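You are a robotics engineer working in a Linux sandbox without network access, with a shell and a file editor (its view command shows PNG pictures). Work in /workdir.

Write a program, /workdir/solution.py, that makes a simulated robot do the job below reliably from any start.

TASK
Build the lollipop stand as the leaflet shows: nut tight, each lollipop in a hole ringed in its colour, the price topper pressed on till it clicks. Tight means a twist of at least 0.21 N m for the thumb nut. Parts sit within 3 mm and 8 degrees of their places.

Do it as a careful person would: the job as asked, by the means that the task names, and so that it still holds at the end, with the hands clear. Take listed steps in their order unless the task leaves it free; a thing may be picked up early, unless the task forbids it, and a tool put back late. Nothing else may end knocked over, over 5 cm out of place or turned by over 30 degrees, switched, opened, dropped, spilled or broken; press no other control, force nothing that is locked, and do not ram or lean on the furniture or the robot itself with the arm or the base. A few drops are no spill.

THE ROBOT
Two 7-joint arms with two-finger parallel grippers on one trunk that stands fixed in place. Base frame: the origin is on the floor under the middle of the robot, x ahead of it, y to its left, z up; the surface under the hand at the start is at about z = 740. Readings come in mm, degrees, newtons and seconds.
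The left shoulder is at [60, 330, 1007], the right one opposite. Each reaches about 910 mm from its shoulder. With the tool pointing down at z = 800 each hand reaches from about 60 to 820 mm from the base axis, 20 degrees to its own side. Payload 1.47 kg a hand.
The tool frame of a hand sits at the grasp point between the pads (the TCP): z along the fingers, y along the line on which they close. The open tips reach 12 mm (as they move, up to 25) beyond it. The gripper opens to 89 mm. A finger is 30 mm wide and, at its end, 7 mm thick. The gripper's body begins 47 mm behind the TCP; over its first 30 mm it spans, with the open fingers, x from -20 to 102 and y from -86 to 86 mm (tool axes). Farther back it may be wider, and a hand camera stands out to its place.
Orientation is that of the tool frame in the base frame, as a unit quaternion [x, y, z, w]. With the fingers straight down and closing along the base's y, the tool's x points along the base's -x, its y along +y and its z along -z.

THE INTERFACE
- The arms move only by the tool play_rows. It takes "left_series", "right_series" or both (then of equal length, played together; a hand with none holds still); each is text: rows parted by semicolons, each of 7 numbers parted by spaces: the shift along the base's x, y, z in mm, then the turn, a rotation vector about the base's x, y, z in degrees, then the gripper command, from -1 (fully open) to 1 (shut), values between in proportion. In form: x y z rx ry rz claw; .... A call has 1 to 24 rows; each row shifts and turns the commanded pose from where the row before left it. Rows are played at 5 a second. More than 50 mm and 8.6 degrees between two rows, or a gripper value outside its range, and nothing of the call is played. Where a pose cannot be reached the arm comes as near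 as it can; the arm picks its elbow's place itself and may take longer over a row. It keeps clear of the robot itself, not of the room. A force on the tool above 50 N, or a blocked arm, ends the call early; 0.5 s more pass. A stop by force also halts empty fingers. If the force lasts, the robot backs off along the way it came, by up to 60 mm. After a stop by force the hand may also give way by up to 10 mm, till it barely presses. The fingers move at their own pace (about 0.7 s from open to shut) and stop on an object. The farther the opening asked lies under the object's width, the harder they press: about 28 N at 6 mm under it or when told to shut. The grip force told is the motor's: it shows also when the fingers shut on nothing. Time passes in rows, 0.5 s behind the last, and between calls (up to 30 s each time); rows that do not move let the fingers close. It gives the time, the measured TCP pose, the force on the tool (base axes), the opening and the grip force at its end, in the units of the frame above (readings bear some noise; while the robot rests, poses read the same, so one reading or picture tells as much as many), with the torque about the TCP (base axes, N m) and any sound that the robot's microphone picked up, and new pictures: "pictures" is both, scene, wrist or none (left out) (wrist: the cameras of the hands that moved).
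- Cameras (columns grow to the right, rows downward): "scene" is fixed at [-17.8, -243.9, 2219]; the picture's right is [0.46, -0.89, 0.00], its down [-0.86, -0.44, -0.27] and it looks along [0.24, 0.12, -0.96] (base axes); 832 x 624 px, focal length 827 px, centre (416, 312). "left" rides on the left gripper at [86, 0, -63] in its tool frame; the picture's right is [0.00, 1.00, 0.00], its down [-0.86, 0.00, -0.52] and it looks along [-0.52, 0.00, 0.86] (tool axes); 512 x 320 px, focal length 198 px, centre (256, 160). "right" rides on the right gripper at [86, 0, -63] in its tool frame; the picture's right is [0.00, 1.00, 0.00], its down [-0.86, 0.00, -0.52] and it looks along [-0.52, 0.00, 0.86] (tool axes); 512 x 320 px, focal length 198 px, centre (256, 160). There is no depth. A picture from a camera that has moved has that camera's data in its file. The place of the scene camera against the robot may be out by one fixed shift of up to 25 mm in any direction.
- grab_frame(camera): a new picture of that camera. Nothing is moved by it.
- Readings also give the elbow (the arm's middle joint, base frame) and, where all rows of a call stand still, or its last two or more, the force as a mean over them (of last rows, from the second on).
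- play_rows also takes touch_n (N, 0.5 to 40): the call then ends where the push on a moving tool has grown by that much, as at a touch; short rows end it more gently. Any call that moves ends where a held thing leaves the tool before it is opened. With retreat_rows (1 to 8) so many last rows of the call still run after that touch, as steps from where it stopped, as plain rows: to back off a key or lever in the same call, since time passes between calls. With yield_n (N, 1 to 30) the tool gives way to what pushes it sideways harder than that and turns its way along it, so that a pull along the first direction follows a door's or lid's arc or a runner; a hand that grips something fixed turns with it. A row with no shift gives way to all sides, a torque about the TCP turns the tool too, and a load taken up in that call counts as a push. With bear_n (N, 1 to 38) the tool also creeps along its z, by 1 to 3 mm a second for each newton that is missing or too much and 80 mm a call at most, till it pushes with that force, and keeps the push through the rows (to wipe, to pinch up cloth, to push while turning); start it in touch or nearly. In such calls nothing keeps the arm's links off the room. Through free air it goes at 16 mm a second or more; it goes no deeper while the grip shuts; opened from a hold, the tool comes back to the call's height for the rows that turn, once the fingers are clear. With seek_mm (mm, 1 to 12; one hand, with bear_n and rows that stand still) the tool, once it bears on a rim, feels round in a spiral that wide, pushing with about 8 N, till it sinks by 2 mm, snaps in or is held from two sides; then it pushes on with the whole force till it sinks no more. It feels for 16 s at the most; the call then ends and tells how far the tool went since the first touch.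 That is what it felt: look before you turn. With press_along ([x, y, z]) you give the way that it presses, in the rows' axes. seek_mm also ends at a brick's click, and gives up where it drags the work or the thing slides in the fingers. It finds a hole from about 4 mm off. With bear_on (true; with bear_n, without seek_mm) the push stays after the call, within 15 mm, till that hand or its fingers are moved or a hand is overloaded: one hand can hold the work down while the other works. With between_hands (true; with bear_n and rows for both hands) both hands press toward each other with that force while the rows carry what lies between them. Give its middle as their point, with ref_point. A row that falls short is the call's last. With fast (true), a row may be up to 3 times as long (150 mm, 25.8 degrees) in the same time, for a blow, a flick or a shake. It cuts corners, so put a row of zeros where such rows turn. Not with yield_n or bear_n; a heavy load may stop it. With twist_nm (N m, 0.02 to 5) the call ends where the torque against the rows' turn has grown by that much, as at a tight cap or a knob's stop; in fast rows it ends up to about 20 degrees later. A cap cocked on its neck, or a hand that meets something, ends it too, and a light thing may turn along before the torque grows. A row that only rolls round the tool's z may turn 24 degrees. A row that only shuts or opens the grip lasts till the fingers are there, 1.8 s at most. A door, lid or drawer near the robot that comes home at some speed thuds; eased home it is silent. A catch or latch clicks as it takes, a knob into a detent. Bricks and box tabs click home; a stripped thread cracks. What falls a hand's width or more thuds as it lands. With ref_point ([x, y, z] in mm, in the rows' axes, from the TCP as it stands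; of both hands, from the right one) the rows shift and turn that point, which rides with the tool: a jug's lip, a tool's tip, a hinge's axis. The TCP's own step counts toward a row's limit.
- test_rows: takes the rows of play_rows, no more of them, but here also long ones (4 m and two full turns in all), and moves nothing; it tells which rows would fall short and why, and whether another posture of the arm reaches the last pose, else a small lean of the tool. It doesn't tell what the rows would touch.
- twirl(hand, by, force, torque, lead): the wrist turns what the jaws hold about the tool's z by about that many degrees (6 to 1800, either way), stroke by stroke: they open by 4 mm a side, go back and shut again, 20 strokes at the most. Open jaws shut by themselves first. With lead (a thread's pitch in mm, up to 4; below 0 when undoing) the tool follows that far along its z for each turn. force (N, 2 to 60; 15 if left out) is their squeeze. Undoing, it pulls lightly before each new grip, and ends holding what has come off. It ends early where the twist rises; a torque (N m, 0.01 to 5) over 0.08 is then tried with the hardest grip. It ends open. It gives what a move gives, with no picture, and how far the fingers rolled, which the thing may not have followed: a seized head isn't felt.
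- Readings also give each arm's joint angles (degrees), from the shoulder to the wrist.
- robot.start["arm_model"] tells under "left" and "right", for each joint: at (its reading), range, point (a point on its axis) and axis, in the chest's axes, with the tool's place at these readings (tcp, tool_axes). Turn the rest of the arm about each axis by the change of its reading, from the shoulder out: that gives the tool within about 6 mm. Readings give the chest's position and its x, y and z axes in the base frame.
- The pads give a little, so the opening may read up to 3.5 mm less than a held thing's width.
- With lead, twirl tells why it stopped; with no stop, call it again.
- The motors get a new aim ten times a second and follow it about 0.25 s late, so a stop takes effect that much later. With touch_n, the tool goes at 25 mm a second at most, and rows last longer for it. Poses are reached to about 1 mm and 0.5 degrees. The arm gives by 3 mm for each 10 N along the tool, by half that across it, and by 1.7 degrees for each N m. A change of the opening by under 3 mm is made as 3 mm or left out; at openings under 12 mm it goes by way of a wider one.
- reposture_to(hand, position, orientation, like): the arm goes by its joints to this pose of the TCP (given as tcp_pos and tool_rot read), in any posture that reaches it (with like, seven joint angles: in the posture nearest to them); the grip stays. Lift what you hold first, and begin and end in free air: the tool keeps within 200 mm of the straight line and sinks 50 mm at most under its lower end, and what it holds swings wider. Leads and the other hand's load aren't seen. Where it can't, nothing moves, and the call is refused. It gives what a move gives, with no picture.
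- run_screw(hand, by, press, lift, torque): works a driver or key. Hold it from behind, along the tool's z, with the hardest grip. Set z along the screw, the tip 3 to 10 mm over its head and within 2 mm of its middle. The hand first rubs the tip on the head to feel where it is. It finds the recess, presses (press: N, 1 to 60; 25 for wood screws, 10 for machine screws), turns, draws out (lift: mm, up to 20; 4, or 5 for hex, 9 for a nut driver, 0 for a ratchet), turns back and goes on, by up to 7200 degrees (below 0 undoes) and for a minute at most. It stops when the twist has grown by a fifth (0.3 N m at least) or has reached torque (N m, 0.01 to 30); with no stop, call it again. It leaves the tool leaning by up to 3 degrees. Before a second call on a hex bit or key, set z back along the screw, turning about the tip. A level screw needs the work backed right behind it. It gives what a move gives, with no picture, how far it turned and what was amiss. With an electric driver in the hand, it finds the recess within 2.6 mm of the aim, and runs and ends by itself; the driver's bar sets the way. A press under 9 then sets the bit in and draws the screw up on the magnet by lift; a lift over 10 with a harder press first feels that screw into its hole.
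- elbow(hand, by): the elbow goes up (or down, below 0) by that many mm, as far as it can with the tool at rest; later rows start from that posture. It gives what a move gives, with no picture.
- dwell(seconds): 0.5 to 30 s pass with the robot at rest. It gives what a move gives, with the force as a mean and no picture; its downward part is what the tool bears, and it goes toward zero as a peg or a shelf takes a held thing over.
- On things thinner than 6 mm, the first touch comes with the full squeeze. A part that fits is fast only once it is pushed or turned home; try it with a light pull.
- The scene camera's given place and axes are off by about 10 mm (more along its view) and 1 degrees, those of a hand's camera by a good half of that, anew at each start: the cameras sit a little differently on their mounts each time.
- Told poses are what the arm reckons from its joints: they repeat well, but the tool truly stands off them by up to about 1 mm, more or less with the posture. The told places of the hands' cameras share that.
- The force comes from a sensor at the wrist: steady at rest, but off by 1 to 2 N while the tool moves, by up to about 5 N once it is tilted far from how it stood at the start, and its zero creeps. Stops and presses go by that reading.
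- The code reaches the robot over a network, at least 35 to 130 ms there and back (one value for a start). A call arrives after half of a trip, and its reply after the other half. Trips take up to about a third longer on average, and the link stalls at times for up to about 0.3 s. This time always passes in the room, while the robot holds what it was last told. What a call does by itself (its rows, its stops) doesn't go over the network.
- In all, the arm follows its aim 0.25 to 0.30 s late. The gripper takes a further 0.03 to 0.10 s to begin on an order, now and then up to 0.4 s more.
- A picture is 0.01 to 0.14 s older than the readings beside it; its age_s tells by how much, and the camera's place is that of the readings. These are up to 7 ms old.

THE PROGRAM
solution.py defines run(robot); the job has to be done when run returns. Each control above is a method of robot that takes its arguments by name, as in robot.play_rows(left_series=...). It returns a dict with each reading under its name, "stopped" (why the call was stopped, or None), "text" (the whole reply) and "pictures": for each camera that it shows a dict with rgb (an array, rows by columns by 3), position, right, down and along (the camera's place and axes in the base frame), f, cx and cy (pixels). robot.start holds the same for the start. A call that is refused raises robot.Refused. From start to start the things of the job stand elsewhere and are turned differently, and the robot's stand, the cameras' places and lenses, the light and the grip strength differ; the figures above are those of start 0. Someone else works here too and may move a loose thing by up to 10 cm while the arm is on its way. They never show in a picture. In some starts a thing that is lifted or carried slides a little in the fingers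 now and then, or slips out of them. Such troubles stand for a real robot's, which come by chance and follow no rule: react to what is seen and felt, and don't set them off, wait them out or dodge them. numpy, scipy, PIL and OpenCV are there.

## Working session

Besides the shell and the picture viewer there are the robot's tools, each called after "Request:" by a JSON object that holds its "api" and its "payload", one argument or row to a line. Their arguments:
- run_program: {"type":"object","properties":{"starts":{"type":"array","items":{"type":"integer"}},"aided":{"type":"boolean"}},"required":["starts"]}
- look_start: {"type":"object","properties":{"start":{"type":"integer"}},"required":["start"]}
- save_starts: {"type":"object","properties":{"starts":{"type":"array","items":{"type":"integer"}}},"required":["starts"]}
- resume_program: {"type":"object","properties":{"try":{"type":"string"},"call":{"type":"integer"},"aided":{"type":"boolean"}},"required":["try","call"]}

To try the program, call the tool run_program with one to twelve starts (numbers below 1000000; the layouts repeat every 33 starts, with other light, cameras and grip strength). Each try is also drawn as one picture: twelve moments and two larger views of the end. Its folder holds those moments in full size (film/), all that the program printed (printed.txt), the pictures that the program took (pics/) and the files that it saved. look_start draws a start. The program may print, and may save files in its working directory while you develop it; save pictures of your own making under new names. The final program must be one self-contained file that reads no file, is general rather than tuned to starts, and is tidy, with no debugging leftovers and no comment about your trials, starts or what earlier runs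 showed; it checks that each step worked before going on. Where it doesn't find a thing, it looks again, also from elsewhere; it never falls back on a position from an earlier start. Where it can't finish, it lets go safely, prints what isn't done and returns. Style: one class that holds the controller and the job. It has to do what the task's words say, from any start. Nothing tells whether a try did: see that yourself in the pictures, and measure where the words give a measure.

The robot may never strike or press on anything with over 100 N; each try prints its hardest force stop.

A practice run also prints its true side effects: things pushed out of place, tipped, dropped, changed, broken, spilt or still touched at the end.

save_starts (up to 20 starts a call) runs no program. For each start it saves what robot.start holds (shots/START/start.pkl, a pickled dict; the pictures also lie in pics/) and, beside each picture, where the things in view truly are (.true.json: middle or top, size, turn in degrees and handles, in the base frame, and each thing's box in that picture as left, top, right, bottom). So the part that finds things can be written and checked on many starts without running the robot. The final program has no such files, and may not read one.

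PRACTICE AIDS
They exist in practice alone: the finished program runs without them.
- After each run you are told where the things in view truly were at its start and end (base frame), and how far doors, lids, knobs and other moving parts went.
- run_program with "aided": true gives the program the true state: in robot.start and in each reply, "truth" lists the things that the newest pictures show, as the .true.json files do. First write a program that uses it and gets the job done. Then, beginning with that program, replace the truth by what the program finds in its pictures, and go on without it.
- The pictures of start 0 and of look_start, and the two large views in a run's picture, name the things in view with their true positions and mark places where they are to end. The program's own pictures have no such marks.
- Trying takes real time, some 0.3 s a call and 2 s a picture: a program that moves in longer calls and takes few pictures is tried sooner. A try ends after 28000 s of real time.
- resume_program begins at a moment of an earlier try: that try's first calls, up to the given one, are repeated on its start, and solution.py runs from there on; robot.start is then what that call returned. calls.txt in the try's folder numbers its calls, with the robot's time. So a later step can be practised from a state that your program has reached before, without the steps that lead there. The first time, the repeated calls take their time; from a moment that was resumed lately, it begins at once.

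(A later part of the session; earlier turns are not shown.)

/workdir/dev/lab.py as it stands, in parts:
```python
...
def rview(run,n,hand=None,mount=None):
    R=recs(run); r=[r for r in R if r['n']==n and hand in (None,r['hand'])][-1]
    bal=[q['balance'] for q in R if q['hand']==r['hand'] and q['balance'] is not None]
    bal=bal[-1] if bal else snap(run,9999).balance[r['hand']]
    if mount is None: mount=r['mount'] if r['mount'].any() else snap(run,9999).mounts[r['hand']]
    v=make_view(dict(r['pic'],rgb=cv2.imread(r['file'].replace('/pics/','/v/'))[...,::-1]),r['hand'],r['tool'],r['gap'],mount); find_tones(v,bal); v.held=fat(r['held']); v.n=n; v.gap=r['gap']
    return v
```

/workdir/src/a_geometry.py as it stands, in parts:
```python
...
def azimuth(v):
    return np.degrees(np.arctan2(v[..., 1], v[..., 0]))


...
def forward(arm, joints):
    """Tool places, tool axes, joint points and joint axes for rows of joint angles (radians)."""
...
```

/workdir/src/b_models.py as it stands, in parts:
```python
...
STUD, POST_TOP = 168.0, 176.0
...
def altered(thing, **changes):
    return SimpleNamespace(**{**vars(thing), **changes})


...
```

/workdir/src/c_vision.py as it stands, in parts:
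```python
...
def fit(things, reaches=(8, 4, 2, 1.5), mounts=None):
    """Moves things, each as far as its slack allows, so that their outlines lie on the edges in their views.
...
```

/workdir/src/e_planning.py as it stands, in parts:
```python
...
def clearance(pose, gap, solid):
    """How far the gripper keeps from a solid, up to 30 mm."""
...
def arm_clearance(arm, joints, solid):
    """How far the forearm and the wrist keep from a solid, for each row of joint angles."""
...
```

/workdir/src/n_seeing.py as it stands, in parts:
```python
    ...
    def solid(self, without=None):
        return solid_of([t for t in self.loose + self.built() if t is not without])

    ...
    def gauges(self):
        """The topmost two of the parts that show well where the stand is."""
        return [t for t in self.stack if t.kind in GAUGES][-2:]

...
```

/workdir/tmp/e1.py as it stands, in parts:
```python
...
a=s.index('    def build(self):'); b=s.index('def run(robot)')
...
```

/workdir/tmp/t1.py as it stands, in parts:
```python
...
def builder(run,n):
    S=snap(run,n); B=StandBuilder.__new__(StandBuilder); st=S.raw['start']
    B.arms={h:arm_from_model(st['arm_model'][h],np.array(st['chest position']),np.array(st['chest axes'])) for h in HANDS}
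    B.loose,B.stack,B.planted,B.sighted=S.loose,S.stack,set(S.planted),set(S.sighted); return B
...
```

```bash
cd /workdir && ls runs/050_start139/ runs/050_start139/film; sed -n 1,60p dev/lab.py; cat dev/shim.py | head -120; grep -n "def arm_clearance" -A28 src/e_planning.py; grep -n "def meeting" -A45 src/e_planning.py
```

```text
runs/050_start139/:
calls.txt
film
film.png
log.txt
pics
printed.txt
snap0000.pkl
snap0026.pkl
snap0056.pkl
snap0080.pkl
snap0101.pkl
snap0120.pkl
snap0140.pkl
snap0161.pkl
snap0194.pkl
snap0229.pkl
snap0280.pkl
snap0320.pkl
snap0344.pkl
snap0389.pkl
snap0425.pkl
snap0462.pkl
snap0501.pkl
snap0540.pkl
snap0590.pkl
snap0628.pkl
snap0665.pkl
snap0718.pkl
snap0778.pkl
snap0858.pkl
snap0863.pkl
snap0869.pkl
snap0876.pkl
solution.py
v
views.pkl

runs/050_start139/film:
00_0s.png
01_47s.png
02_90s.png
03_136s.png
04_199s.png
05_275s.png
06_570s.png
07_785s.png
08_1029s.png
09_1204s.png
10_1408s.png
11_1598s.png
import pickle,glob,time,sys
for _f in sorted(glob.glob('/workdir/src/[a-l]_*.py')): exec(compile(open(_f).read(),_f,'exec'))
np.set_printoptions(precision=2,suppress=True,linewidth=170)
def rec_view(p,mount=np.zeros(6)):
    h=p['hand']; st=p['st']
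    return make_view(p,h,(np.array(st[h+'_tcp_pos']),Rotation.from_quat(st[h+'_tool_rot']).as_matrix()),st[h+'_finger_gap'],mount)
def load_survey(s):
    D=pickle.load(open(sorted(glob.glob(f'/workdir/runs/01[5-7]_start{s}/views.pkl'))[-1],'rb'))
    V=[rec_view(p) for p in D['views']]
    bal={h:table_colour([v for v in V[:12] if v.hand==h]) for h in HANDS}
    for v in V: find_tones(v,bal[v.hand])
    return V,D
def draw(view,things,scale=1,extra=None):
    im=cv2.resize(view.rgb.clip(0,255).astype(np.uint8),None,fx=scale,fy=scale,interpolation=cv2.INTER_CUBIC)
    for t in things:
        for tone,pts,out in outline(view,t):
            for q in ((project(view,pts)+0.5)*scale-0.5):
                if 0<=q[0]<im.shape[1]-1 and 0<=q[1]<im.shape[0]-1: im[int(round(q[1])),int(round(q[0]))]=(0,0,255)
        if getattr(t,'kind','') in ('red','green','yellow'):
            a,b=((project(view,t.place+np.outer([60,82.5],t.rot[:,2]))+0.5)*scale-0.5).round().astype(int)
            cv2.line(im,tuple(map(int,a)),tuple(map(int,b)),(255,0,255),1)
    if extra is not None:
        for q in ((project(view,extra)+0.5)*scale-0.5):
            if 0<=q[0]<im.shape[1]-1 and 0<=q[1]<im.shape[0]-1: im[int(round(q[1])),int(round(q[0]))]=(255,0,255)
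    return im
def crop(view,things,point,mm,size=300,extra=None):
    c=project(view,point); d=((point-view.place)@view.rot)[2]; sc=size/(2*mm*view.f/d)
    M=np.array([[sc,0,size/2-sc*c[0]],[0,sc,size/2-sc*c[1]]]); im=cv2.warpAffine(np.float32(view.rgb),M,(size,size),flags=cv2.INTER_CUBIC).clip(0,255).astype(np.uint8)
    def dots(P,col):
        for q in project(view,P)*sc+M[:,2]:
            if 0<=q[0]<size-1 and 0<=q[1]<size-1: im[int(q[1]):int(q[1])+2,int(q[0]):int(q[0])+2]=col
    for t in things:
        for tone,pts,out in outline(view,t): dots(pts,(0,0,255))
        if getattr(t,'kind','') in ('red','green','yellow'): dots(t.place+np.outer([30,45,60,82.5],t.rot[:,2]),(255,0,255))
    if extra is not None: dots(extra,(0,255,255))
    return im
def sheet(ims,cols,f='/workdir/tmp/a.png'):
    ims=list(ims); ims+= [np.zeros_like(ims[0])]*(-len(ims)%cols)
    cv2.imwrite(f,np.vstack([np.hstack(ims[i:i+cols]) for i in range(0,len(ims),cols)])[...,::-1])
def edge_cost(views,t,reach=3):
    E=[];n=0
    for v in views:
        for part,p,o in outline(v,t):
            ok=visible(v,p)
            if ok.sum()<3: continue
            off,good,sl=find_edges(v,part.tone,p[ok],o[ok],reach); E.append(off[good]/norm(sl[good]))
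    return np.concatenate(E)
def solve_dims(views,t,build,d,refit,reach=4,n=6):
    d=np.array(d,float)
    def cost(d):
        t.parts=build(d); e=edge_cost(views,t,reach); return np.mean(np.log1p((e/0.8)**2))
    from scipy.optimize import minimize
    for it in range(n):
        d=minimize(cost,d,method='Nelder-Mead',options=dict(maxfev=25*len(d),initial_simplex=np.vstack([d,d+1.5*np.eye(len(d))]))).x
        c=cost(d); refit()
    return d,c
CAL0={'left':np.array([-1.09,2.97,12.08,.624,-.082,.589]),'right':np.array([2.8,1.6,5.35,.11,-.353,.275])}
def load_shots(run):
    V=[]
    for f in sorted(glob.glob('/workdir/runs/%s*/shot*.pkl'%run)):
# dev only: logs calls, records views and snapshots; resumes from /workdir/dev/resume.txt
import re as _re, pickle as _pk, time as _tm, traceback as _tb, os as _os, sys as _sys
np.set_printoptions(precision=1, suppress=True, linewidth=200)
_B = StandBuilder
def _slim(t):
    return None if t is None else {k: v for k, v in vars(t).items() if k in ('kind', 'place', 'rot', 'width', 'support', 'stick', 'tries', 'seen_by')}
def _fat(d):
    return None if d is None else altered(make_thing(d['kind'], d['place'], d['rot']), **{k: v for k, v in d.items() if k not in ('kind',)})
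class StandBuilder(_B):
    def __init__(s, robot):
        s.n = 0; s.lg = open('log.txt', 'w', buffering=1); s.vf = open('views.pkl', 'wb'); s.pic = {}; s.depth = 0
        snap = None
        if 'arm_model' not in robot.start or robot.start.get('t', 0) > 1:
            f = open('/workdir/dev/resume.txt').read().split()
            snap = _pk.load(open(f'/workdir/runs/{f[0]}/snap{int(f[1]):04d}.pkl', 'rb'))
            for k in ('arm_model', 'chest position', 'chest axes'): robot.start.setdefault(k, snap['start'][k])
        s.start0 = {k: robot.start[k] for k in ('arm_model', 'chest position', 'chest axes')}
        super().__init__(robot)
        if snap:
            s.n = snap['n']
            for k, v in snap['plain'].items(): setattr(s, k, v)
            s.sounds = ''
            s.loose = [_fat(t) for t in snap['loose']]; s.stack = [_fat(t) for t in snap['stack']]
            s.planted = set(snap['planted']); s.held = {k: _fat(t) for k, t in snap['held'].items()}
            s.references = []
            for d, vs in snap['references']:
                t = _fat(d); t.views = [_load_view(v, s) for v in vs]; s.references.append(t)
    def note(s, *a): print(*a, file=s.lg)
    def snap(s):
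        skip = ('robot', 'state', 'arms', 'vacated', 'loose', 'stack', 'planted', 'held', 'references', 'n', 'lg', 'vf', 'pic', 'start0', 'depth')
        _pk.dump(dict(n=s.n, start=s.start0, plain={k: v for k, v in vars(s).items() if k not in skip},
                      loose=[_slim(t) for t in s.loose], stack=[_slim(t) for t in s.stack], planted={k: _slim(s.standing(k)) for k in s.planted},
                      held={k: _slim(t) for k, t in s.held.items()},
                      references=[(_slim(t), [v.rec for v in t.views]) for t in s.references]), open(f'snap{s.n:04d}.pkl', 'wb'))
    def call(s, control, **o):
        try: r = super().call(control, **o)
        except Setback as e:
            s.note('REFUSED', control, str(e)[:300], {k: str(v)[:200] for k, v in o.items()}); raise
        s.n += 1
        if control == 'test_rows':
            if 'fall short' in r['text']: s.note('  %4d test' % s.n, r['text'][:200])
            return r
        for h in (r.get('pictures') or {}): s.pic[h] = s.n
        hs = [h for h in HANDS if h + '_series' in o or o.get('hand') == h]
        extra = [l for l in r['text'].split('\n') if not l.startswith(('left_', 'right_', 'chest', 't:', 'left joints', 'right joints', 'pictures'))]
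        opt = ' '.join(f'{k}={v}' for k, v in o.items() if not k.endswith('_series') and k not in ('pictures', 'hand', 'position', 'orientation', 'like'))
        rows = max([o[k].count(';') + 1 for k in o if k.endswith('_series')] + [0])
        s.note('  %4d %6.1f' % (s.n, r.get('t', 0)), '' if control == 'play_rows' else control, f'r{rows}', opt, '[pic]' if r.get('pictures') else '',
               *[f"{h[0]} {s.state[h + '_tcp_pos']} g{s.opening(h)} F{s.state[h + '_ft_force']}{(' M' + str(s.state[h + '_moment'])) if len(o) > 2 else ''} J{np.round(s.state[h + '_joint angles']).astype(int).tolist()} e{s.state[h + '_elbow'][2]:.0f}".replace(', ', ',') for h in hs],
               _re.sub('the force on the tool changed[^|]*', 'TOUCH', ' | '.join(extra))[:400] if extra else '')
        return r
    def view(s, hand):
        v = super().view(hand); p = s.state['pictures'][hand]
        _os.makedirs('v', exist_ok=True); _f = _os.path.abspath(f'v/{s.pic.get(hand, s.n):03d}_{hand}.png')
        if not _os.path.exists(_f): cv2.imwrite(_f, v.rgb[..., ::-1])
        v.rec = dict(file=_f, n=s.pic.get(hand, s.n), hand=hand, tool=v.tool, gap=s.opening(hand), mount=s.mounts[hand].copy(),
                     balance=s.balance.get(hand), held=_slim(s.held[hand]), pic={k: p[k] for k in ('position', 'right', 'down', 'along', 'f', 'cx', 'cy')})
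        _pk.dump(v.rec, s.vf); s.vf.flush()
        return v
def _load_view(rec, s):
    v = make_view(dict(rec['pic'], rgb=cv2.imread(rec['file'].replace('/pics/','/v/'))[..., ::-1]), rec['hand'], rec['tool'], rec['gap'], s.mounts[rec['hand']])
    find_tones(v, s.balance[rec['hand']]); v.rec = rec
    return v
def _brief(a):
    if isinstance(a, SimpleNamespace):
        if hasattr(a, 'kind'): return f'{a.kind}{a.place}' + (f' az{azimuth(a.rot[:, 2]):.0f} el{np.degrees(np.arcsin(a.rot[2, 2])):.0f}' if a.kind in LYING else f' yaw{azimuth(a.rot[:, 0]):.1f}') + f' s{a.support:.2f}'
        if hasattr(a, 'opening'): return f'grasp({getattr(a, "hand", "")} {a.pose[0]} lean{split_rotation(a.pose[1])[0]} yaw{split_rotation(a.pose[1])[1]:.0f} o{a.opening} w{a.width} c{a.cost:.1f})'
    if isinstance(a, tuple) and len(a) == 2 and np.shape(a[1]) == (3, 3): return f'pose({a[0]} lean{split_rotation(a[1])[0]} yaw{split_rotation(a[1])[1]:.0f})'
    if isinstance(a, (list, tuple)): return '(' + ','.join(_brief(x) for x in a[:5]) + ')' if not (a and hasattr(a[0], 'rgb')) else f'{len(a)}views'
    if callable(a) or isinstance(a, dict): return '.'
    return str(np.round(a, 1)) if isinstance(a, (float, np.ndarray)) else str(a)
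def _trace(name, top=False, after=None):
    f = getattr(StandBuilder, name, None)
    if f is None: return
    def g(s, *a, **k):
        if top and not any(s.held.values()): s.snap()
        s.note('#' * (1 + s.depth), name, *[_brief(x) for x in a], f'@{s.n}'); s.depth += 1; t0 = _tm.process_time()
        try: r = f(s, *a, **k)
        except Setback as e:
            if not getattr(e, 'told', 0): s.note('!! SETBACK', e); e.told = 1; print(f'[{s.n} {name}]', end=' ')
            raise
        finally: s.depth -= 1
        if after: s.note('   =>', name, after(s, r, *a), 'cpu%.1f' % (_tm.process_time() - t0))
        return r
    setattr(StandBuilder, name, g)
for _n in ('thread', 'plant', 'crown', 'free_hands'): _trace(_n, True)
for _n in ('pick', 'hand_over', 'relocate', 'lay_down', 'lower', 'screw', 'tighten'): _trace(_n, after=lambda s, r, *a: [_brief(t) for t in s.held.values() if t is not None])
_trace('survey', True, lambda s, r: f'missing {s.missing()} planted {len(s.planted)} mounts {s.mounts}\n      ' + '\n      '.join(_brief(t) + f' st{t.stick:.2f}' for t in s.stack[:1] + s.loose))
_trace('sight_stand', after=lambda s, r, h: f'{_brief(s.stack[0])} {_brief(s.gauges())} {s.mounts[h]}')
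_trace('look_closer', after=lambda s, r, *a: _brief(r))
_trace('find_socket', after=lambda s, r, h, *a: f'{s.held[h].place}')
_trace('check_stand', after=lambda s, r, *a: _brief(s.gauges()[-1]))
_trace('aim_stick', after=lambda s, r, h, *a: f'hole {a[0]} tip {s.held[h].place + STICK * s.held[h].rot[:, 2]} head {s.held[h].place}')
if _os.path.exists('/workdir/dev/patch.py'): exec(open('/workdir/dev/patch.py').read())
def run(robot):
    b = StandBuilder(robot)
    try: b.build()
    except Exception: print(_tb.format_exc()[-900:]); b.note(_tb.format_exc())
    b.snap(); print('calls', b.n, 't', b.state['t'], 'cpu %.0f' % _tm.process_time(), 'stack', len(b.stack), 'planted', len(b.planted), 'tight', b.tight)
45:def arm_clearance(arm, joints, solid):
46-    """How far the forearm and the wrist keep from a solid, for each row of joint angles."""
47-    place, rot, points, axes = forward(arm, np.radians(joints))
48-    tall = solid[solid[:, 2] > TABLE + 90]
49-    if not len(tall):
50-        return np.full(len(joints), np.inf)
51-    elbow, wrist, wrist_axis = points[:, 3], points[:, 5], axes[:, 5]
52-    bones = [np.linspace(elbow, wrist + side * wrist_axis, 12) for side in (-45, 0, 45)]
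53-    bones.append(np.linspace(wrist, place - 200 * rot[:, :, 2], 4))
54-    away, nearest = cKDTree(tall[:, :3]).query(np.concatenate(bones))
55-    return (away - tall[nearest, 3]).min(0) - 52
56-
57-
58-def gripper_corners(gap):
59-    return np.concatenate([box_corners(low, high) for low, high in gripper_boxes(gap)])
60-
61-
62-def gripper_solid(pose, gap):
63-    points = [np.stack(np.meshgrid(*(np.linspace(a, b, int((b - a) / 12) + 2) for a, b in zip(low, high))), -1).reshape(-1, 3)
64-              for low, high in gripper_boxes(gap)]
65-    return placed(beads(np.concatenate(points)), *pose)
66-
67-
68-def above(pose, gaps, floor):
69-    """The pose, raised as far as it takes to keep the gripper over a floor at these openings."""
70-    lowest = pose[0][2] + min((gripper_corners(gap) @ pose[1][2]).min() for gap in gaps)
71-    return raised(pose, max(floor - lowest, 0.0))
72-
73-
288:def meeting(arms, giver, held, taking, solid, edge):
289-    """The giving hand's pose at which both arms meet easily: low over a free part of the table, and far from its edge."""
290-    taker, taking = OTHER[giver], compose(pose_of(held), taking)
291-    pair = frame(UP + taking[1][:, 2], UP - taking[1][:, 2])
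292-    options = [(vec(x, y, z), skew) for x in edge + vec(70, 130, 190, 250, 310) for y in range(-250, 301, 50)
293-               for z in (860, 910, 970, 1040) for skew in (0, 25, -25)]
294-    rots = {skew: frame(-UP, heading(skew - 90 * SIDE[giver])) @ pair.T for skew in (0, 25, -25)}
295-    poses = [(middle - rots[skew] @ held.place, rots[skew]) for middle, skew in options]
296-    costs = np.array([(z - 860) / 90 + ((edge + 310 - x) / 80) ** 2 + (y / 300) ** 2 + abs(skew) / 40
297-                      for (x, y, z), skew in options])
298-    costs += reach_costs(arms[giver], poses, solid) + reach_costs(arms[taker], [compose(p, taking) for p in poses], solid)
299-    tree, best, limit = cKDTree(solid[:, :3]), None, np.inf
300-    for k in np.argsort(costs):
301-        if costs[k] >= limit:
302-            break
303-        carried = solid_of([put(held, compose(poses[k], pose_of(held)))])[:, :3]
304-        tools = [poses[k], compose(poses[k], taking)]
305-        room = min(tree.query(carried)[0].min() - 20, *(clearance(tool, 45, solid) for tool in tools),
306-                   *(tool[0][2] + (gripper_corners(45) @ tool[1][2]).min() - TABLE for tool in tools),
307-                   *(tree.query(backed(tool, WRIST)[0])[0] - 125 for tool in tools))
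308-        under = solid[norm(solid[:, :2] - options[k][0][:2]) < 70, 2].max(initial=TABLE) - TABLE
309-        cost = costs[k] + tightness(room, 30, 12) + min(under / 25, 3)
310-        if cost < limit:
311-            best, limit = poses[k], cost
312-    return best
313-
314-
315-def at_rest(thing):
316-    """A thing as it lies once it is let go on the bare table."""
317-    way = thing.rot[:, 2]
318-    if thing.kind in LYING and not on_socket(thing):
319-        return put(thing, (vec(*thing.place[:2], TABLE + HEAD), swing(way, directions(azimuth(way), RESTING)[0]) @ thing.rot))
320-    return make_thing(thing.kind, vec(*solid_of([thing])[:, :2].mean(0), TABLE), swing(way, UP) @ thing.rot)
321-
322-
323-def setting_down(held, tool, gap):
324-    """The tool's height and axes at which what it holds comes nearest to rest on the table.
325-
326-    A part comes to stand, and so does the topper if it is held by its sign."""
327-    if held.kind in LYING and held.width != SIGN_WIDTH:
328-        rots = [tool_axes(0, lean) for lean in sorted(range(-69, 46, 3), key=abs)] + [tool[1]]
329-    else:
330-        rots = [min((tool_axes(0, lean) for lean in range(-58, 43)), key=lambda rot: -abs(rot[2] @ held.rot[:, 2]))]
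331-    load, options = solid_of([held]), []
332-    for rank, rot in enumerate(rots):
333-        heights = load[:, :3] @ rot[2]
```

```bash
cd /workdir && awk '$1>=283 && $1<=309 || /hand_over/' runs/050_start139/log.txt | sed -n '/ 283 /,/ 309 /p' | cut -c1-260; sed -n 1,44p src/e_planning.py; grep -n "def forward" -A25 src/a_geometry.py; grep -n "def gripper_boxes" -A16 src/*.py
```

```text
   283  634.1  r16   l [306.0,558.6,1040.0] g38.0 F[-0.8,0.2,0.2] J[-15,-30,-22,131,-11,78,3] e1284 
   285  638.2  r13  [pic] r [531.5,-282.6,843.6] g44.0 F[0.5,-0.2,-0.7] J[-33,14,40,126,-14,45,139] e1282 
   286  639.3  r1   r [531.5,-282.7,843.4] g26.0 F[0.6,-0.3,-0.7] J[-33,14,40,126,-14,45,139] e1282 
   287  640.3  r1   r [530.8,-282.7,800.4] g26.0 F[0.6,-0.2,-0.8] J[-32,20,39,127,-21,39,145] e1268 
   288  642.3  r7 touch_n=5  r [530.3,-282.2,768.0] g26.0 F[0.6,0.0,-0.8] M[-0.03,0.1,0.01] J[-29,25,35,127,-26,35,148] e1256 
   289  643.1  r1 touch_n=5  r [530.1,-282.1,767.1] g26.0 F[0.6,-0.2,-0.8] M[0.0,0.11,0.01] J[-29,25,35,127,-26,35,148] e1255 
   290  644.3  r1   r [530.0,-282.1,767.2] g4.0 F[0.5,-0.2,-0.8] J[-29,25,35,127,-26,35,148] e1255 
   291  645.3  r2   r [530.4,-281.7,778.9] g4.0 F[0.6,-0.3,-1.1] J[-30,23,36,127,-24,36,147] e1260 
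   292  646.7  r3   r [529.7,-281.5,841.8] g4.0 F[0.6,-0.1,-1.1] J[-34,14,40,126,-13,44,140] e1282 
## hand_over right -20 pose([  5.1   0.  -14.1] lean[  0. 160.   0.] yaw-180) @292
   293  648.0 elbow r0 by=300  r [529.6,-281.6,841.6] g4.0 F[0.6,-0.2,-1.0] J[-33,14,40,126,-14,44,140] e1282 right hand out of reach, approached as far as the arm can: row 1
   295  652.2  r15   r [554.0,208.3,851.1] g4.0 F[1.0,-0.3,-1.2] J[15,66,50,58,-17,59,110] e1095 
   297  656.0  r11   l [516.5,275.7,912.2] g44.8 F[-0.1,0.2,-0.2] J[-4,-4,1,136,44,44,81] e1303 
   298  657.0  r2  [pic] l [516.6,275.6,912.2] g44.8 F[0.0,0.3,-0.4] M[-0.06,0.0,-0.01] J[-4,-4,1,136,44,44,81] e1303 r [554.7,207.7,851.5] g4.0 F[1.1,-0.8,-1.5] M[0.18,0.19,0.05] J[15,66,50,58,-17,59,110] e1095 
   299  657.8  r1   l [518.5,273.9,905.8] g44.8 F[-0.7,0.2,0.0] J[-4,-3,1,136,44,43,80] e1302 
   300  660.0  r8 touch_n=4  l [531.0,258.1,875.6] g44.8 F[-0.3,0.3,0.1] M[-0.04,-0.01,0.02] J[-2,3,2,135,48,38,78] e1297 
   301  661.0  r1   l [531.0,258.2,875.6] g24.8 F[-0.1,0.7,0.3] J[-2,3,2,135,48,38,78] e1297 
   302  662.2  r1   r [554.7,207.6,851.4] g26.0 F[1.0,-0.9,-1.5] J[15,66,50,58,-17,59,110] e1095 
   303  664.2  r3   r [567.8,179.5,901.8] g26.0 F[1.0,-0.7,-1.4] J[11,61,52,58,-15,64,109] e1119 
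   304  665.5 elbow r0 by=300  r [565.9,181.8,902.4] g26.0 F[0.7,-0.5,-0.7] J[21,54,30,59,7,64,100] e1141 right hand out of reach, approached as far as the arm can: row 1
   306  671.2  r19   r [311.0,-560.6,1040.7] g26.0 F[0.6,0.0,-0.5] J[-27,-28,-13,131,-6,77,-2] e1290 
   => hand_over ['red[ 0.  0. 15.] az180 el70 s0.72'] cpu1.3
   308  675.1  r16  [pic] l [418.7,53.4,921.1] g24.8 F[-0.4,0.3,-0.2] J[10,-10,32,140,-14,35,52] e1303 
   309  677.1  r3  [pic] l [435.3,63.0,908.6] g24.8 F[-0.4,0.0,-0.4] J[8,-7,31,139,-17,33,52] e1303 


# ---------------------------------------------------------------- planning

HOVER = 75.0
# How far over a part's base the finger tips keep: clear of a tier's plate, and of the collar once the nut is down.
TIP_HEIGHTS = {"spacer": 2, "large tier": 20, "small tier": 20, "collar": 2, "nut": 5}
SIGN_WIDTH = 4.5
STANDING_LEANS = (0, -10, -20)


def compose(pose, local):
    return pose[0] + pose[1] @ local[0], pose[1] @ local[1]


def inverse(pose):
    return -pose[0] @ pose[1], pose[1].T


def pose_of(thing):
    return thing.place, thing.rot


def put(thing, pose):
    return altered(thing, place=pose[0], rot=pose[1])


def raised(pose, height):
    return pose[0] + height * UP, pose[1]


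def backed(pose, distance):
    return pose[0] - distance * pose[1][:, 2], pose[1]


def clearance(pose, gap, solid):
    """How far the gripper keeps from a solid, up to 30 mm."""
    local = (solid[:, :3] - pose[0]) @ pose[1]
    near = np.all((local > vec(-95, -120, -295)) & (local < vec(150, 120, 65)), 1)
    low, high = gripper_boxes(gap).transpose(1, 0, 2)
    outside = np.maximum(np.maximum(low - local[near, None], local[near, None] - high), 0)
    return np.min(norm(outside) - solid[near, 3:], initial=30.0)


95:def forward(arm, joints):
96-    """Tool places, tool axes, joint points and joint axes for rows of joint angles (radians)."""
97-    rot, shift = np.tile(np.eye(3), (len(joints), 1, 1)), np.zeros((len(joints), 3))
98-    points, axes = [], []
99-    for k, (point, axis) in enumerate(zip(arm.points, arm.axes)):
100-        points.append(rot @ point + shift)
101-        axes.append(rot @ axis)
102-        skew = np.cross(np.eye(3), axis)
103-        angle = (joints[:, k] - arm.at[k])[:, None, None]
104-        rot = rot @ (np.eye(3) + np.sin(angle) * skew + (1 - np.cos(angle)) * skew @ skew)
105-        shift = points[-1] - rot @ point
106-    return rot @ arm.tcp + shift, rot @ arm.tool, np.stack(points, 1), np.stack(axes, 1)
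107-
108-
109-def nearer(arm, joints, places, rots, free=slice(7)):
110-    """Moves rows of joint angles (radians) by one least step toward tool poses; gives how far off they were."""
111-    place, rot, points, axes = forward(arm, joints)
112-    error = np.hstack([(places - place) / 300, np.radians(rotvec(rots @ rot.transpose(0, 2, 1)))])
113-    jac = np.concatenate([np.cross(axes, place[:, None] - points) / 300, axes], 2)[:, free]
114-    step = np.linalg.solve(jac @ jac.transpose(0, 2, 1) + 2e-3 * np.eye(jac.shape[1]), jac @ error[..., None])[..., 0]
115-    joints[:, free] += step / np.maximum(1, np.abs(step).max(1) / 0.4)[:, None]
116-    return norm(error)
117-
118-
119-def tracked(arm, start, poses):
120-    """The joint angles (degrees) that an arm goes through as it follows some poses with the least motion."""
src/b_models.py:189:def gripper_boxes(gap):
src/b_models.py-190-    """Boxes round the gripper, in the tool frame, each as its low and its high corner."""
src/b_models.py-191-    inner, tip = gap / 2, tip_reach(gap)
src/b_models.py-192-    finger = [((-15, inner, tip - 12), (15, inner + 7, tip)),
src/b_models.py-193-              ((-15, inner, tip - 34), (15, inner + 13.5, tip - 12)),
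src/b_models.py-194-              ((-16, inner, tip - 52), (16, inner + 24, tip - 34)),
src/b_models.py-195-              ((-19, inner, -75), (19, min(inner + 52, 86), tip - 52))]
src/b_models.py-196-    mirrored = [((low[0], -high[1], low[2]), (high[0], -low[1], high[2])) for low, high in finger]
src/b_models.py-197-    body = [((-21, -53, -80), (36, 53, -47)), ((-30, -55, -115), (38, 55, -80)), ((-45, -55, -260), (45, 55, -115)),
src/b_models.py-198-            ((-58, -17, -119), (-30, 17, -81)), ((36, -17, -125), (90, 17, -85)), ((71, -18, -97), (113, 18, -60))]
src/b_models.py-199-    return np.array(finger + mirrored + body, float)
```

```bash
cd /workdir && python - <<'E'
import cv2,numpy as np
ims=[cv2.resize(cv2.imread(f'runs/050_start139/v/{n}.png'),None,fx=1.5,fy=1.5,interpolation=cv2.INTER_CUBIC) for n in ('280_left','298_left','298_right','308_left')]
cv2.imwrite('tmp/a.png',np.vstack([np.hstack(ims[:2]),np.hstack(ims[2:])]))
E
```

```text
(no output)
```

View /workdir/tmp/a.png

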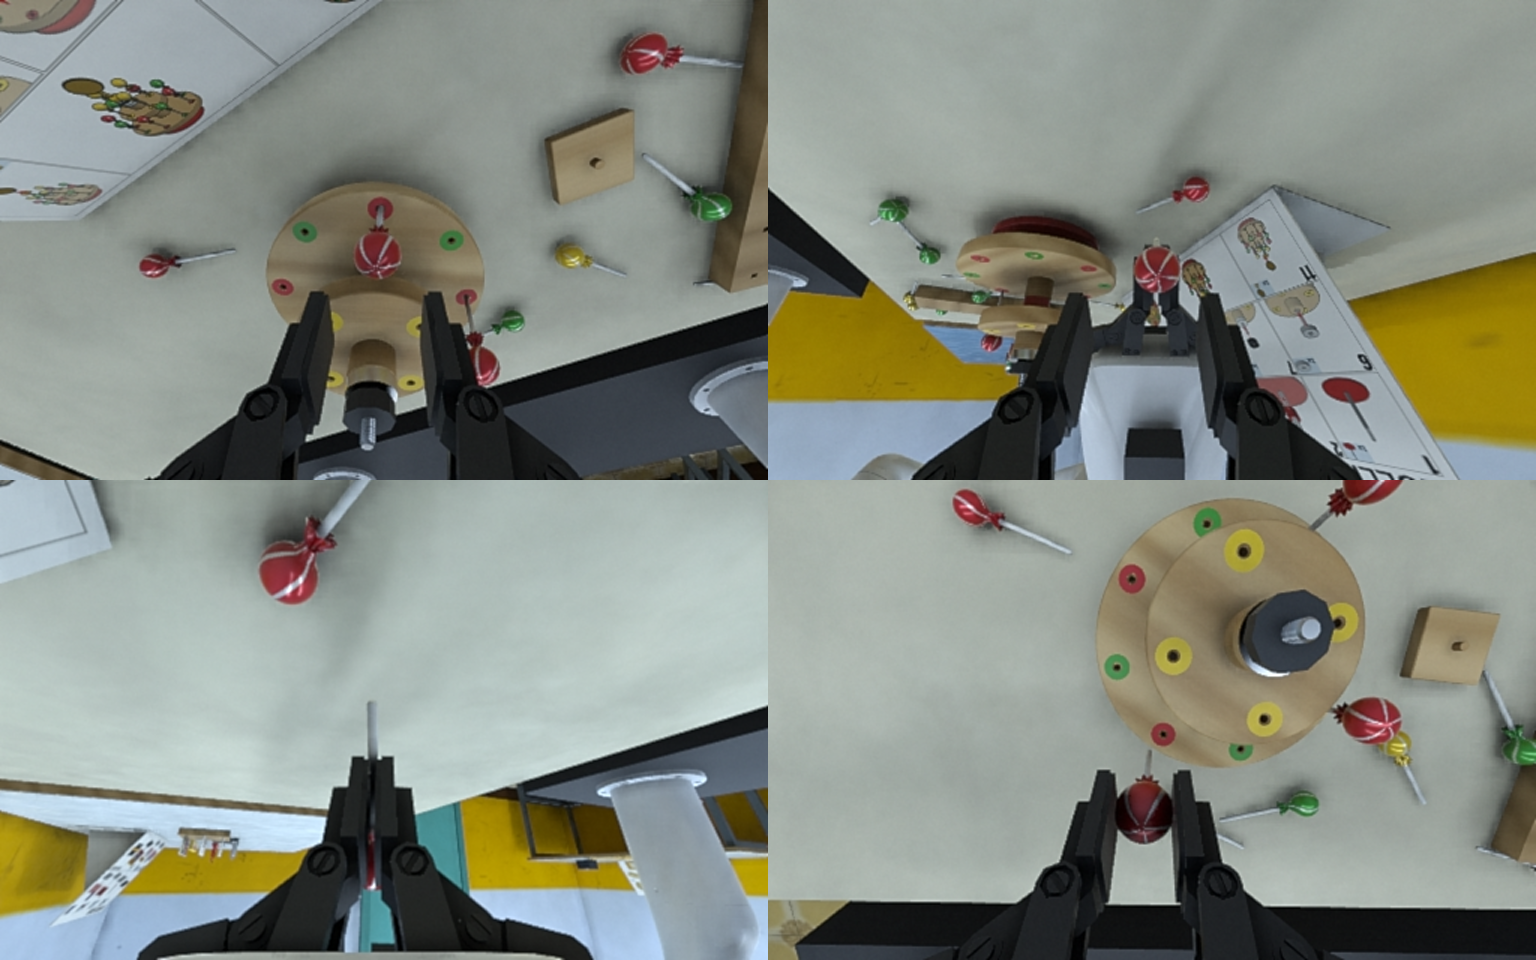

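```bash
cd /workdir && cat > tmp/t30.py <<'E'
exec(open('/workdir/tmp/t1.py').read())
run='050_start139'; B=builder(run,280)
g=B.gauges()
for n,h in ((272,'left'),(280,'left'),(285,'right'),(298,'left'),(308,'left'),(309,'left')):
    v=rview(run,n,h)
    for t in g[1:]:
        s=fit([altered(t,views=[v])],(12,8,4,2,1.5))
        print(n,h,t.kind,(s.place-t.place).round(1),'yaw %.1f'%(azimuth(s.rot[:,0])-azimuth(t.rot[:,0])),'s%.2f'%s.support,s.sighted)
arm=B.arms['right']; solid=B.solid()
J=np.array([[-33,14,40,126,-14,44,140],[15,66,50,58,-17,59,110],[11,61,52,58,-15,64,109],[21,54,30,59,7,64,100],[-27,-28,-13,131,-6,77,-2]],float)
print(arm_clearance(arm,J,solid))
p,r,pts,ax=forward(arm,np.radians(J))
for k in range(5): print(p[k],pts[k,3],pts[k,5],clearance((p[k],r[k]),4,solid))
print(B.stack[0].place,POST_TOP)
E
python tmp/t30.py; sed -n '/ 310 /,/ 325 /p' runs/050_start139/log.txt | cut -c1-200; grep -n "sight_stand" runs/050_start139/log.txt | cut -c1-220
```

```text
272 left small tier [-0.  0.  0.] yaw -0.0 s0.00 47
280 left small tier [-1.7 -8.8  0. ] yaw 1.0 s0.59 70
285 right small tier [0. 0. 0.] yaw 0.0 s0.00 0
298 left small tier [  2.  -10.6   0. ] yaw -3.9 s0.31 77
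308 left small tier [  0. -10.   0.] yaw 1.0 s0.53 152
309 left small tier [ -0.1 -10.1   0. ] yaw 1.1 s0.52 156
[187.24  82.63 107.27 110.94 554.15]
[ 530.14 -281.87  840.44] [ 170.62 -361.71 1281.68] [ 456.66 -300.11 1087.36] 30.0
[556.94 207.52 851.81] [ 321.48 -218.46 1095.41] [ 553.26   41.44 1049.57] 30.0
[573.92 179.16 910.77] [ 319.13 -237.64 1120.85] [ 567.04   10.76 1106.47] 30.0
[562.92 180.86 902.49] [ 296.93 -211.11 1142.52] [ 555.51   24.02 1107.55] 30.0
[ 306.84 -560.59 1037.05] [ -27.65 -298.69 1289.84] [ 247.47 -516.99 1284.58] 30.0
[494.14   8.34 739.99] 176.0
   310  679.0  r6   l [434.5,62.7,1020.9] g24.8 F[-0.3,0.2,-0.4] J[11,-16,27,129,-6,51,42] e1301 
   311  680.8  r1   r [310.5,-561.3,1040.7] g40.8 F[0.5,-0.2,-0.9] J[-27,-28,-13,130,-6,77,-2] e1290 
## lay_down left @311
   314  685.5  r16   l [459.0,197.6,860.2] g24.8 F[-0.4,0.8,-0.1] J[13,8,26,134,-56,64,-43] e1291 
   315  686.7  r3   l [458.9,196.8,799.7] g24.8 F[-0.3,0.3,-0.1] J[14,18,24,133,-64,61,-34] e1272 
   316  688.7  r7 touch_n=2.5  l [459.0,197.5,779.5] g24.8 F[-0.6,0.4,0.9] M[0.03,-0.07,-0.07] J[15,21,23,133,-66,61,-31] e1263 
   317  689.7  r1   l [458.9,197.6,779.2] g43.2 F[-0.2,0.4,0.2] J[15,21,23,133,-66,61,-31] e1263 
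   318  691.0  r3   l [458.8,197.0,854.6] g43.2 F[0.0,0.1,0.3] J[14,9,26,134,-57,63,-42] e1290 
   => lay_down [] cpu0.7
   320  696.0  r21   l [305.8,558.6,1039.2] g43.2 F[-0.6,0.2,0.0] J[-22,-29,-16,131,-8,78,0] e1287 
# survey @320
   321  699.3  r13  [pic] l [465.0,98.3,1009.8] g88.8 F[-0.4,0.5,0.2] M[-0.05,-0.02,-0.04] J[-35,1,80,113,-32,75,110] e1300 r [470.4,-501.2,1011.4] g88.8 F[0.4,-0.3,-0.6] M[0.06,0.03,0.05] J[-2,-8,-33
   322  701.1  r6  [pic] l [465.5,289.0,1009.6] g88.8 F[-0.4,0.2,0.1] M[-0.01,-0.04,-0.04] J[-26,-28,40,138,-14,53,75] e1285 r [470.0,-311.2,1011.1] g88.8 F[0.4,-0.4,-1.0] M[0.09,0.01,0.05] J[5,-24,-1
   323  703.1  r6  [pic] l [464.8,479.1,1009.6] g88.8 F[-0.4,0.7,0.2] M[-0.07,-0.03,-0.06] J[-33,-26,18,143,-19,39,53] e1293 r [469.8,-121.5,1011.3] g88.8 F[0.4,-0.4,-0.9] M[0.09,0.03,0.05] J[14,-20,7
   324  707.2  r17  [pic] l [564.2,558.7,1009.5] g88.8 F[-0.4,0.5,-0.1] M[-0.05,-0.04,0.0] J[-26,16,-12,93,35,78,-108] e1274 r [569.1,-41.3,1010.4] g88.8 F[0.0,-0.2,-0.7] M[-0.03,-0.02,0.01] J[20,28,2
   325  709.1  r6  [pic] l [564.0,368.6,1009.3] g88.8 F[-0.4,0.7,-0.1] M[-0.07,-0.06,0.01] J[-13,-1,-3,116,35,61,-92] e1301 r [569.1,-231.8,1010.5] g88.8 F[0.2,-0.1,-0.4] M[-0.03,0.01,-0.01] J[2,4,22,
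50:## sight_stand left @26
55:   => sight_stand foot[494.1   8.3 740. ] yaw55.5 s0.97 (foot[494.1   8.3 740. ] yaw55.5 s0.97) [ 4.2 -4.8 -6.4 -0.4 -0.6 -0.3] cpu0.6
83:## sight_stand left @56
84:   => sight_stand foot[494.1   8.3 740. ] yaw55.5 s0.97 (foot[494.1   8.3 740. ] yaw55.5 s0.97) [ 4.2 -4.8 -6.4 -0.4 -0.6 -0.3] cpu0.0
113:## sight_stand left @80
114:   => sight_stand foot[494.1   8.3 740. ] yaw55.5 s0.97 (foot[494.1   8.3 740. ] yaw55.5 s0.97,large tier[494.1   8.3 778. ] yaw55.3 s0.00) [ 4.2 -4.8 -6.4 -0.4 -0.6 -0.3] cpu0.0
141:## sight_stand left @101
142:   => sight_stand foot[494.1   8.3 740. ] yaw55.5 s0.97 (foot[494.1   8.3 740. ] yaw55.5 s0.97,large tier[494.1   8.3 778. ] yaw55.3 s0.00) [ 4.2 -4.8 -6.4 -0.4 -0.6 -0.3] cpu0.0
169:## sight_stand left @120
170:   => sight_stand foot[494.1   8.3 740. ] yaw55.5 s0.97 (large tier[494.1   8.3 778. ] yaw55.3 s0.00,small tier[494.1   8.3 842. ] yaw55.3 s0.00) [ 4.2 -4.8 -6.4 -0.4 -0.6 -0.3] cpu0.0
195:## sight_stand left @140
196:   => sight_stand foot[494.1   8.3 740. ] yaw55.5 s0.97 (large tier[494.1   8.3 778. ] yaw55.3 s0.00,small tier[494.1   8.3 842. ] yaw55.3 s0.00) [ 4.2 -4.8 -6.4 -0.4 -0.6 -0.3] cpu0.0
431:## sight_stand right @344
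437:   => sight_stand foot[493.5  -1.4 740. ] yaw55.5 s0.97 (large tier[493.5  -1.4 778. ] yaw56.4 s0.00,small tier[493.5  -1.4 842. ] yaw56.0 s0.00) [ 5.7  0.5 -7.2 -0.5 -0.  -0.1] cpu0.8
624:## sight_stand left @540
632:   => sight_stand foot[493.9  -1.3 740. ] yaw55.5 s0.97 (large tier[493.9  -1.3 778. ] yaw56.5 s0.00,small tier[493.9  -1.3 842. ] yaw56.1 s0.00) [ 4.4 -6.1 -6.4 -0.6 -0.6 -0.2] cpu1.0
```

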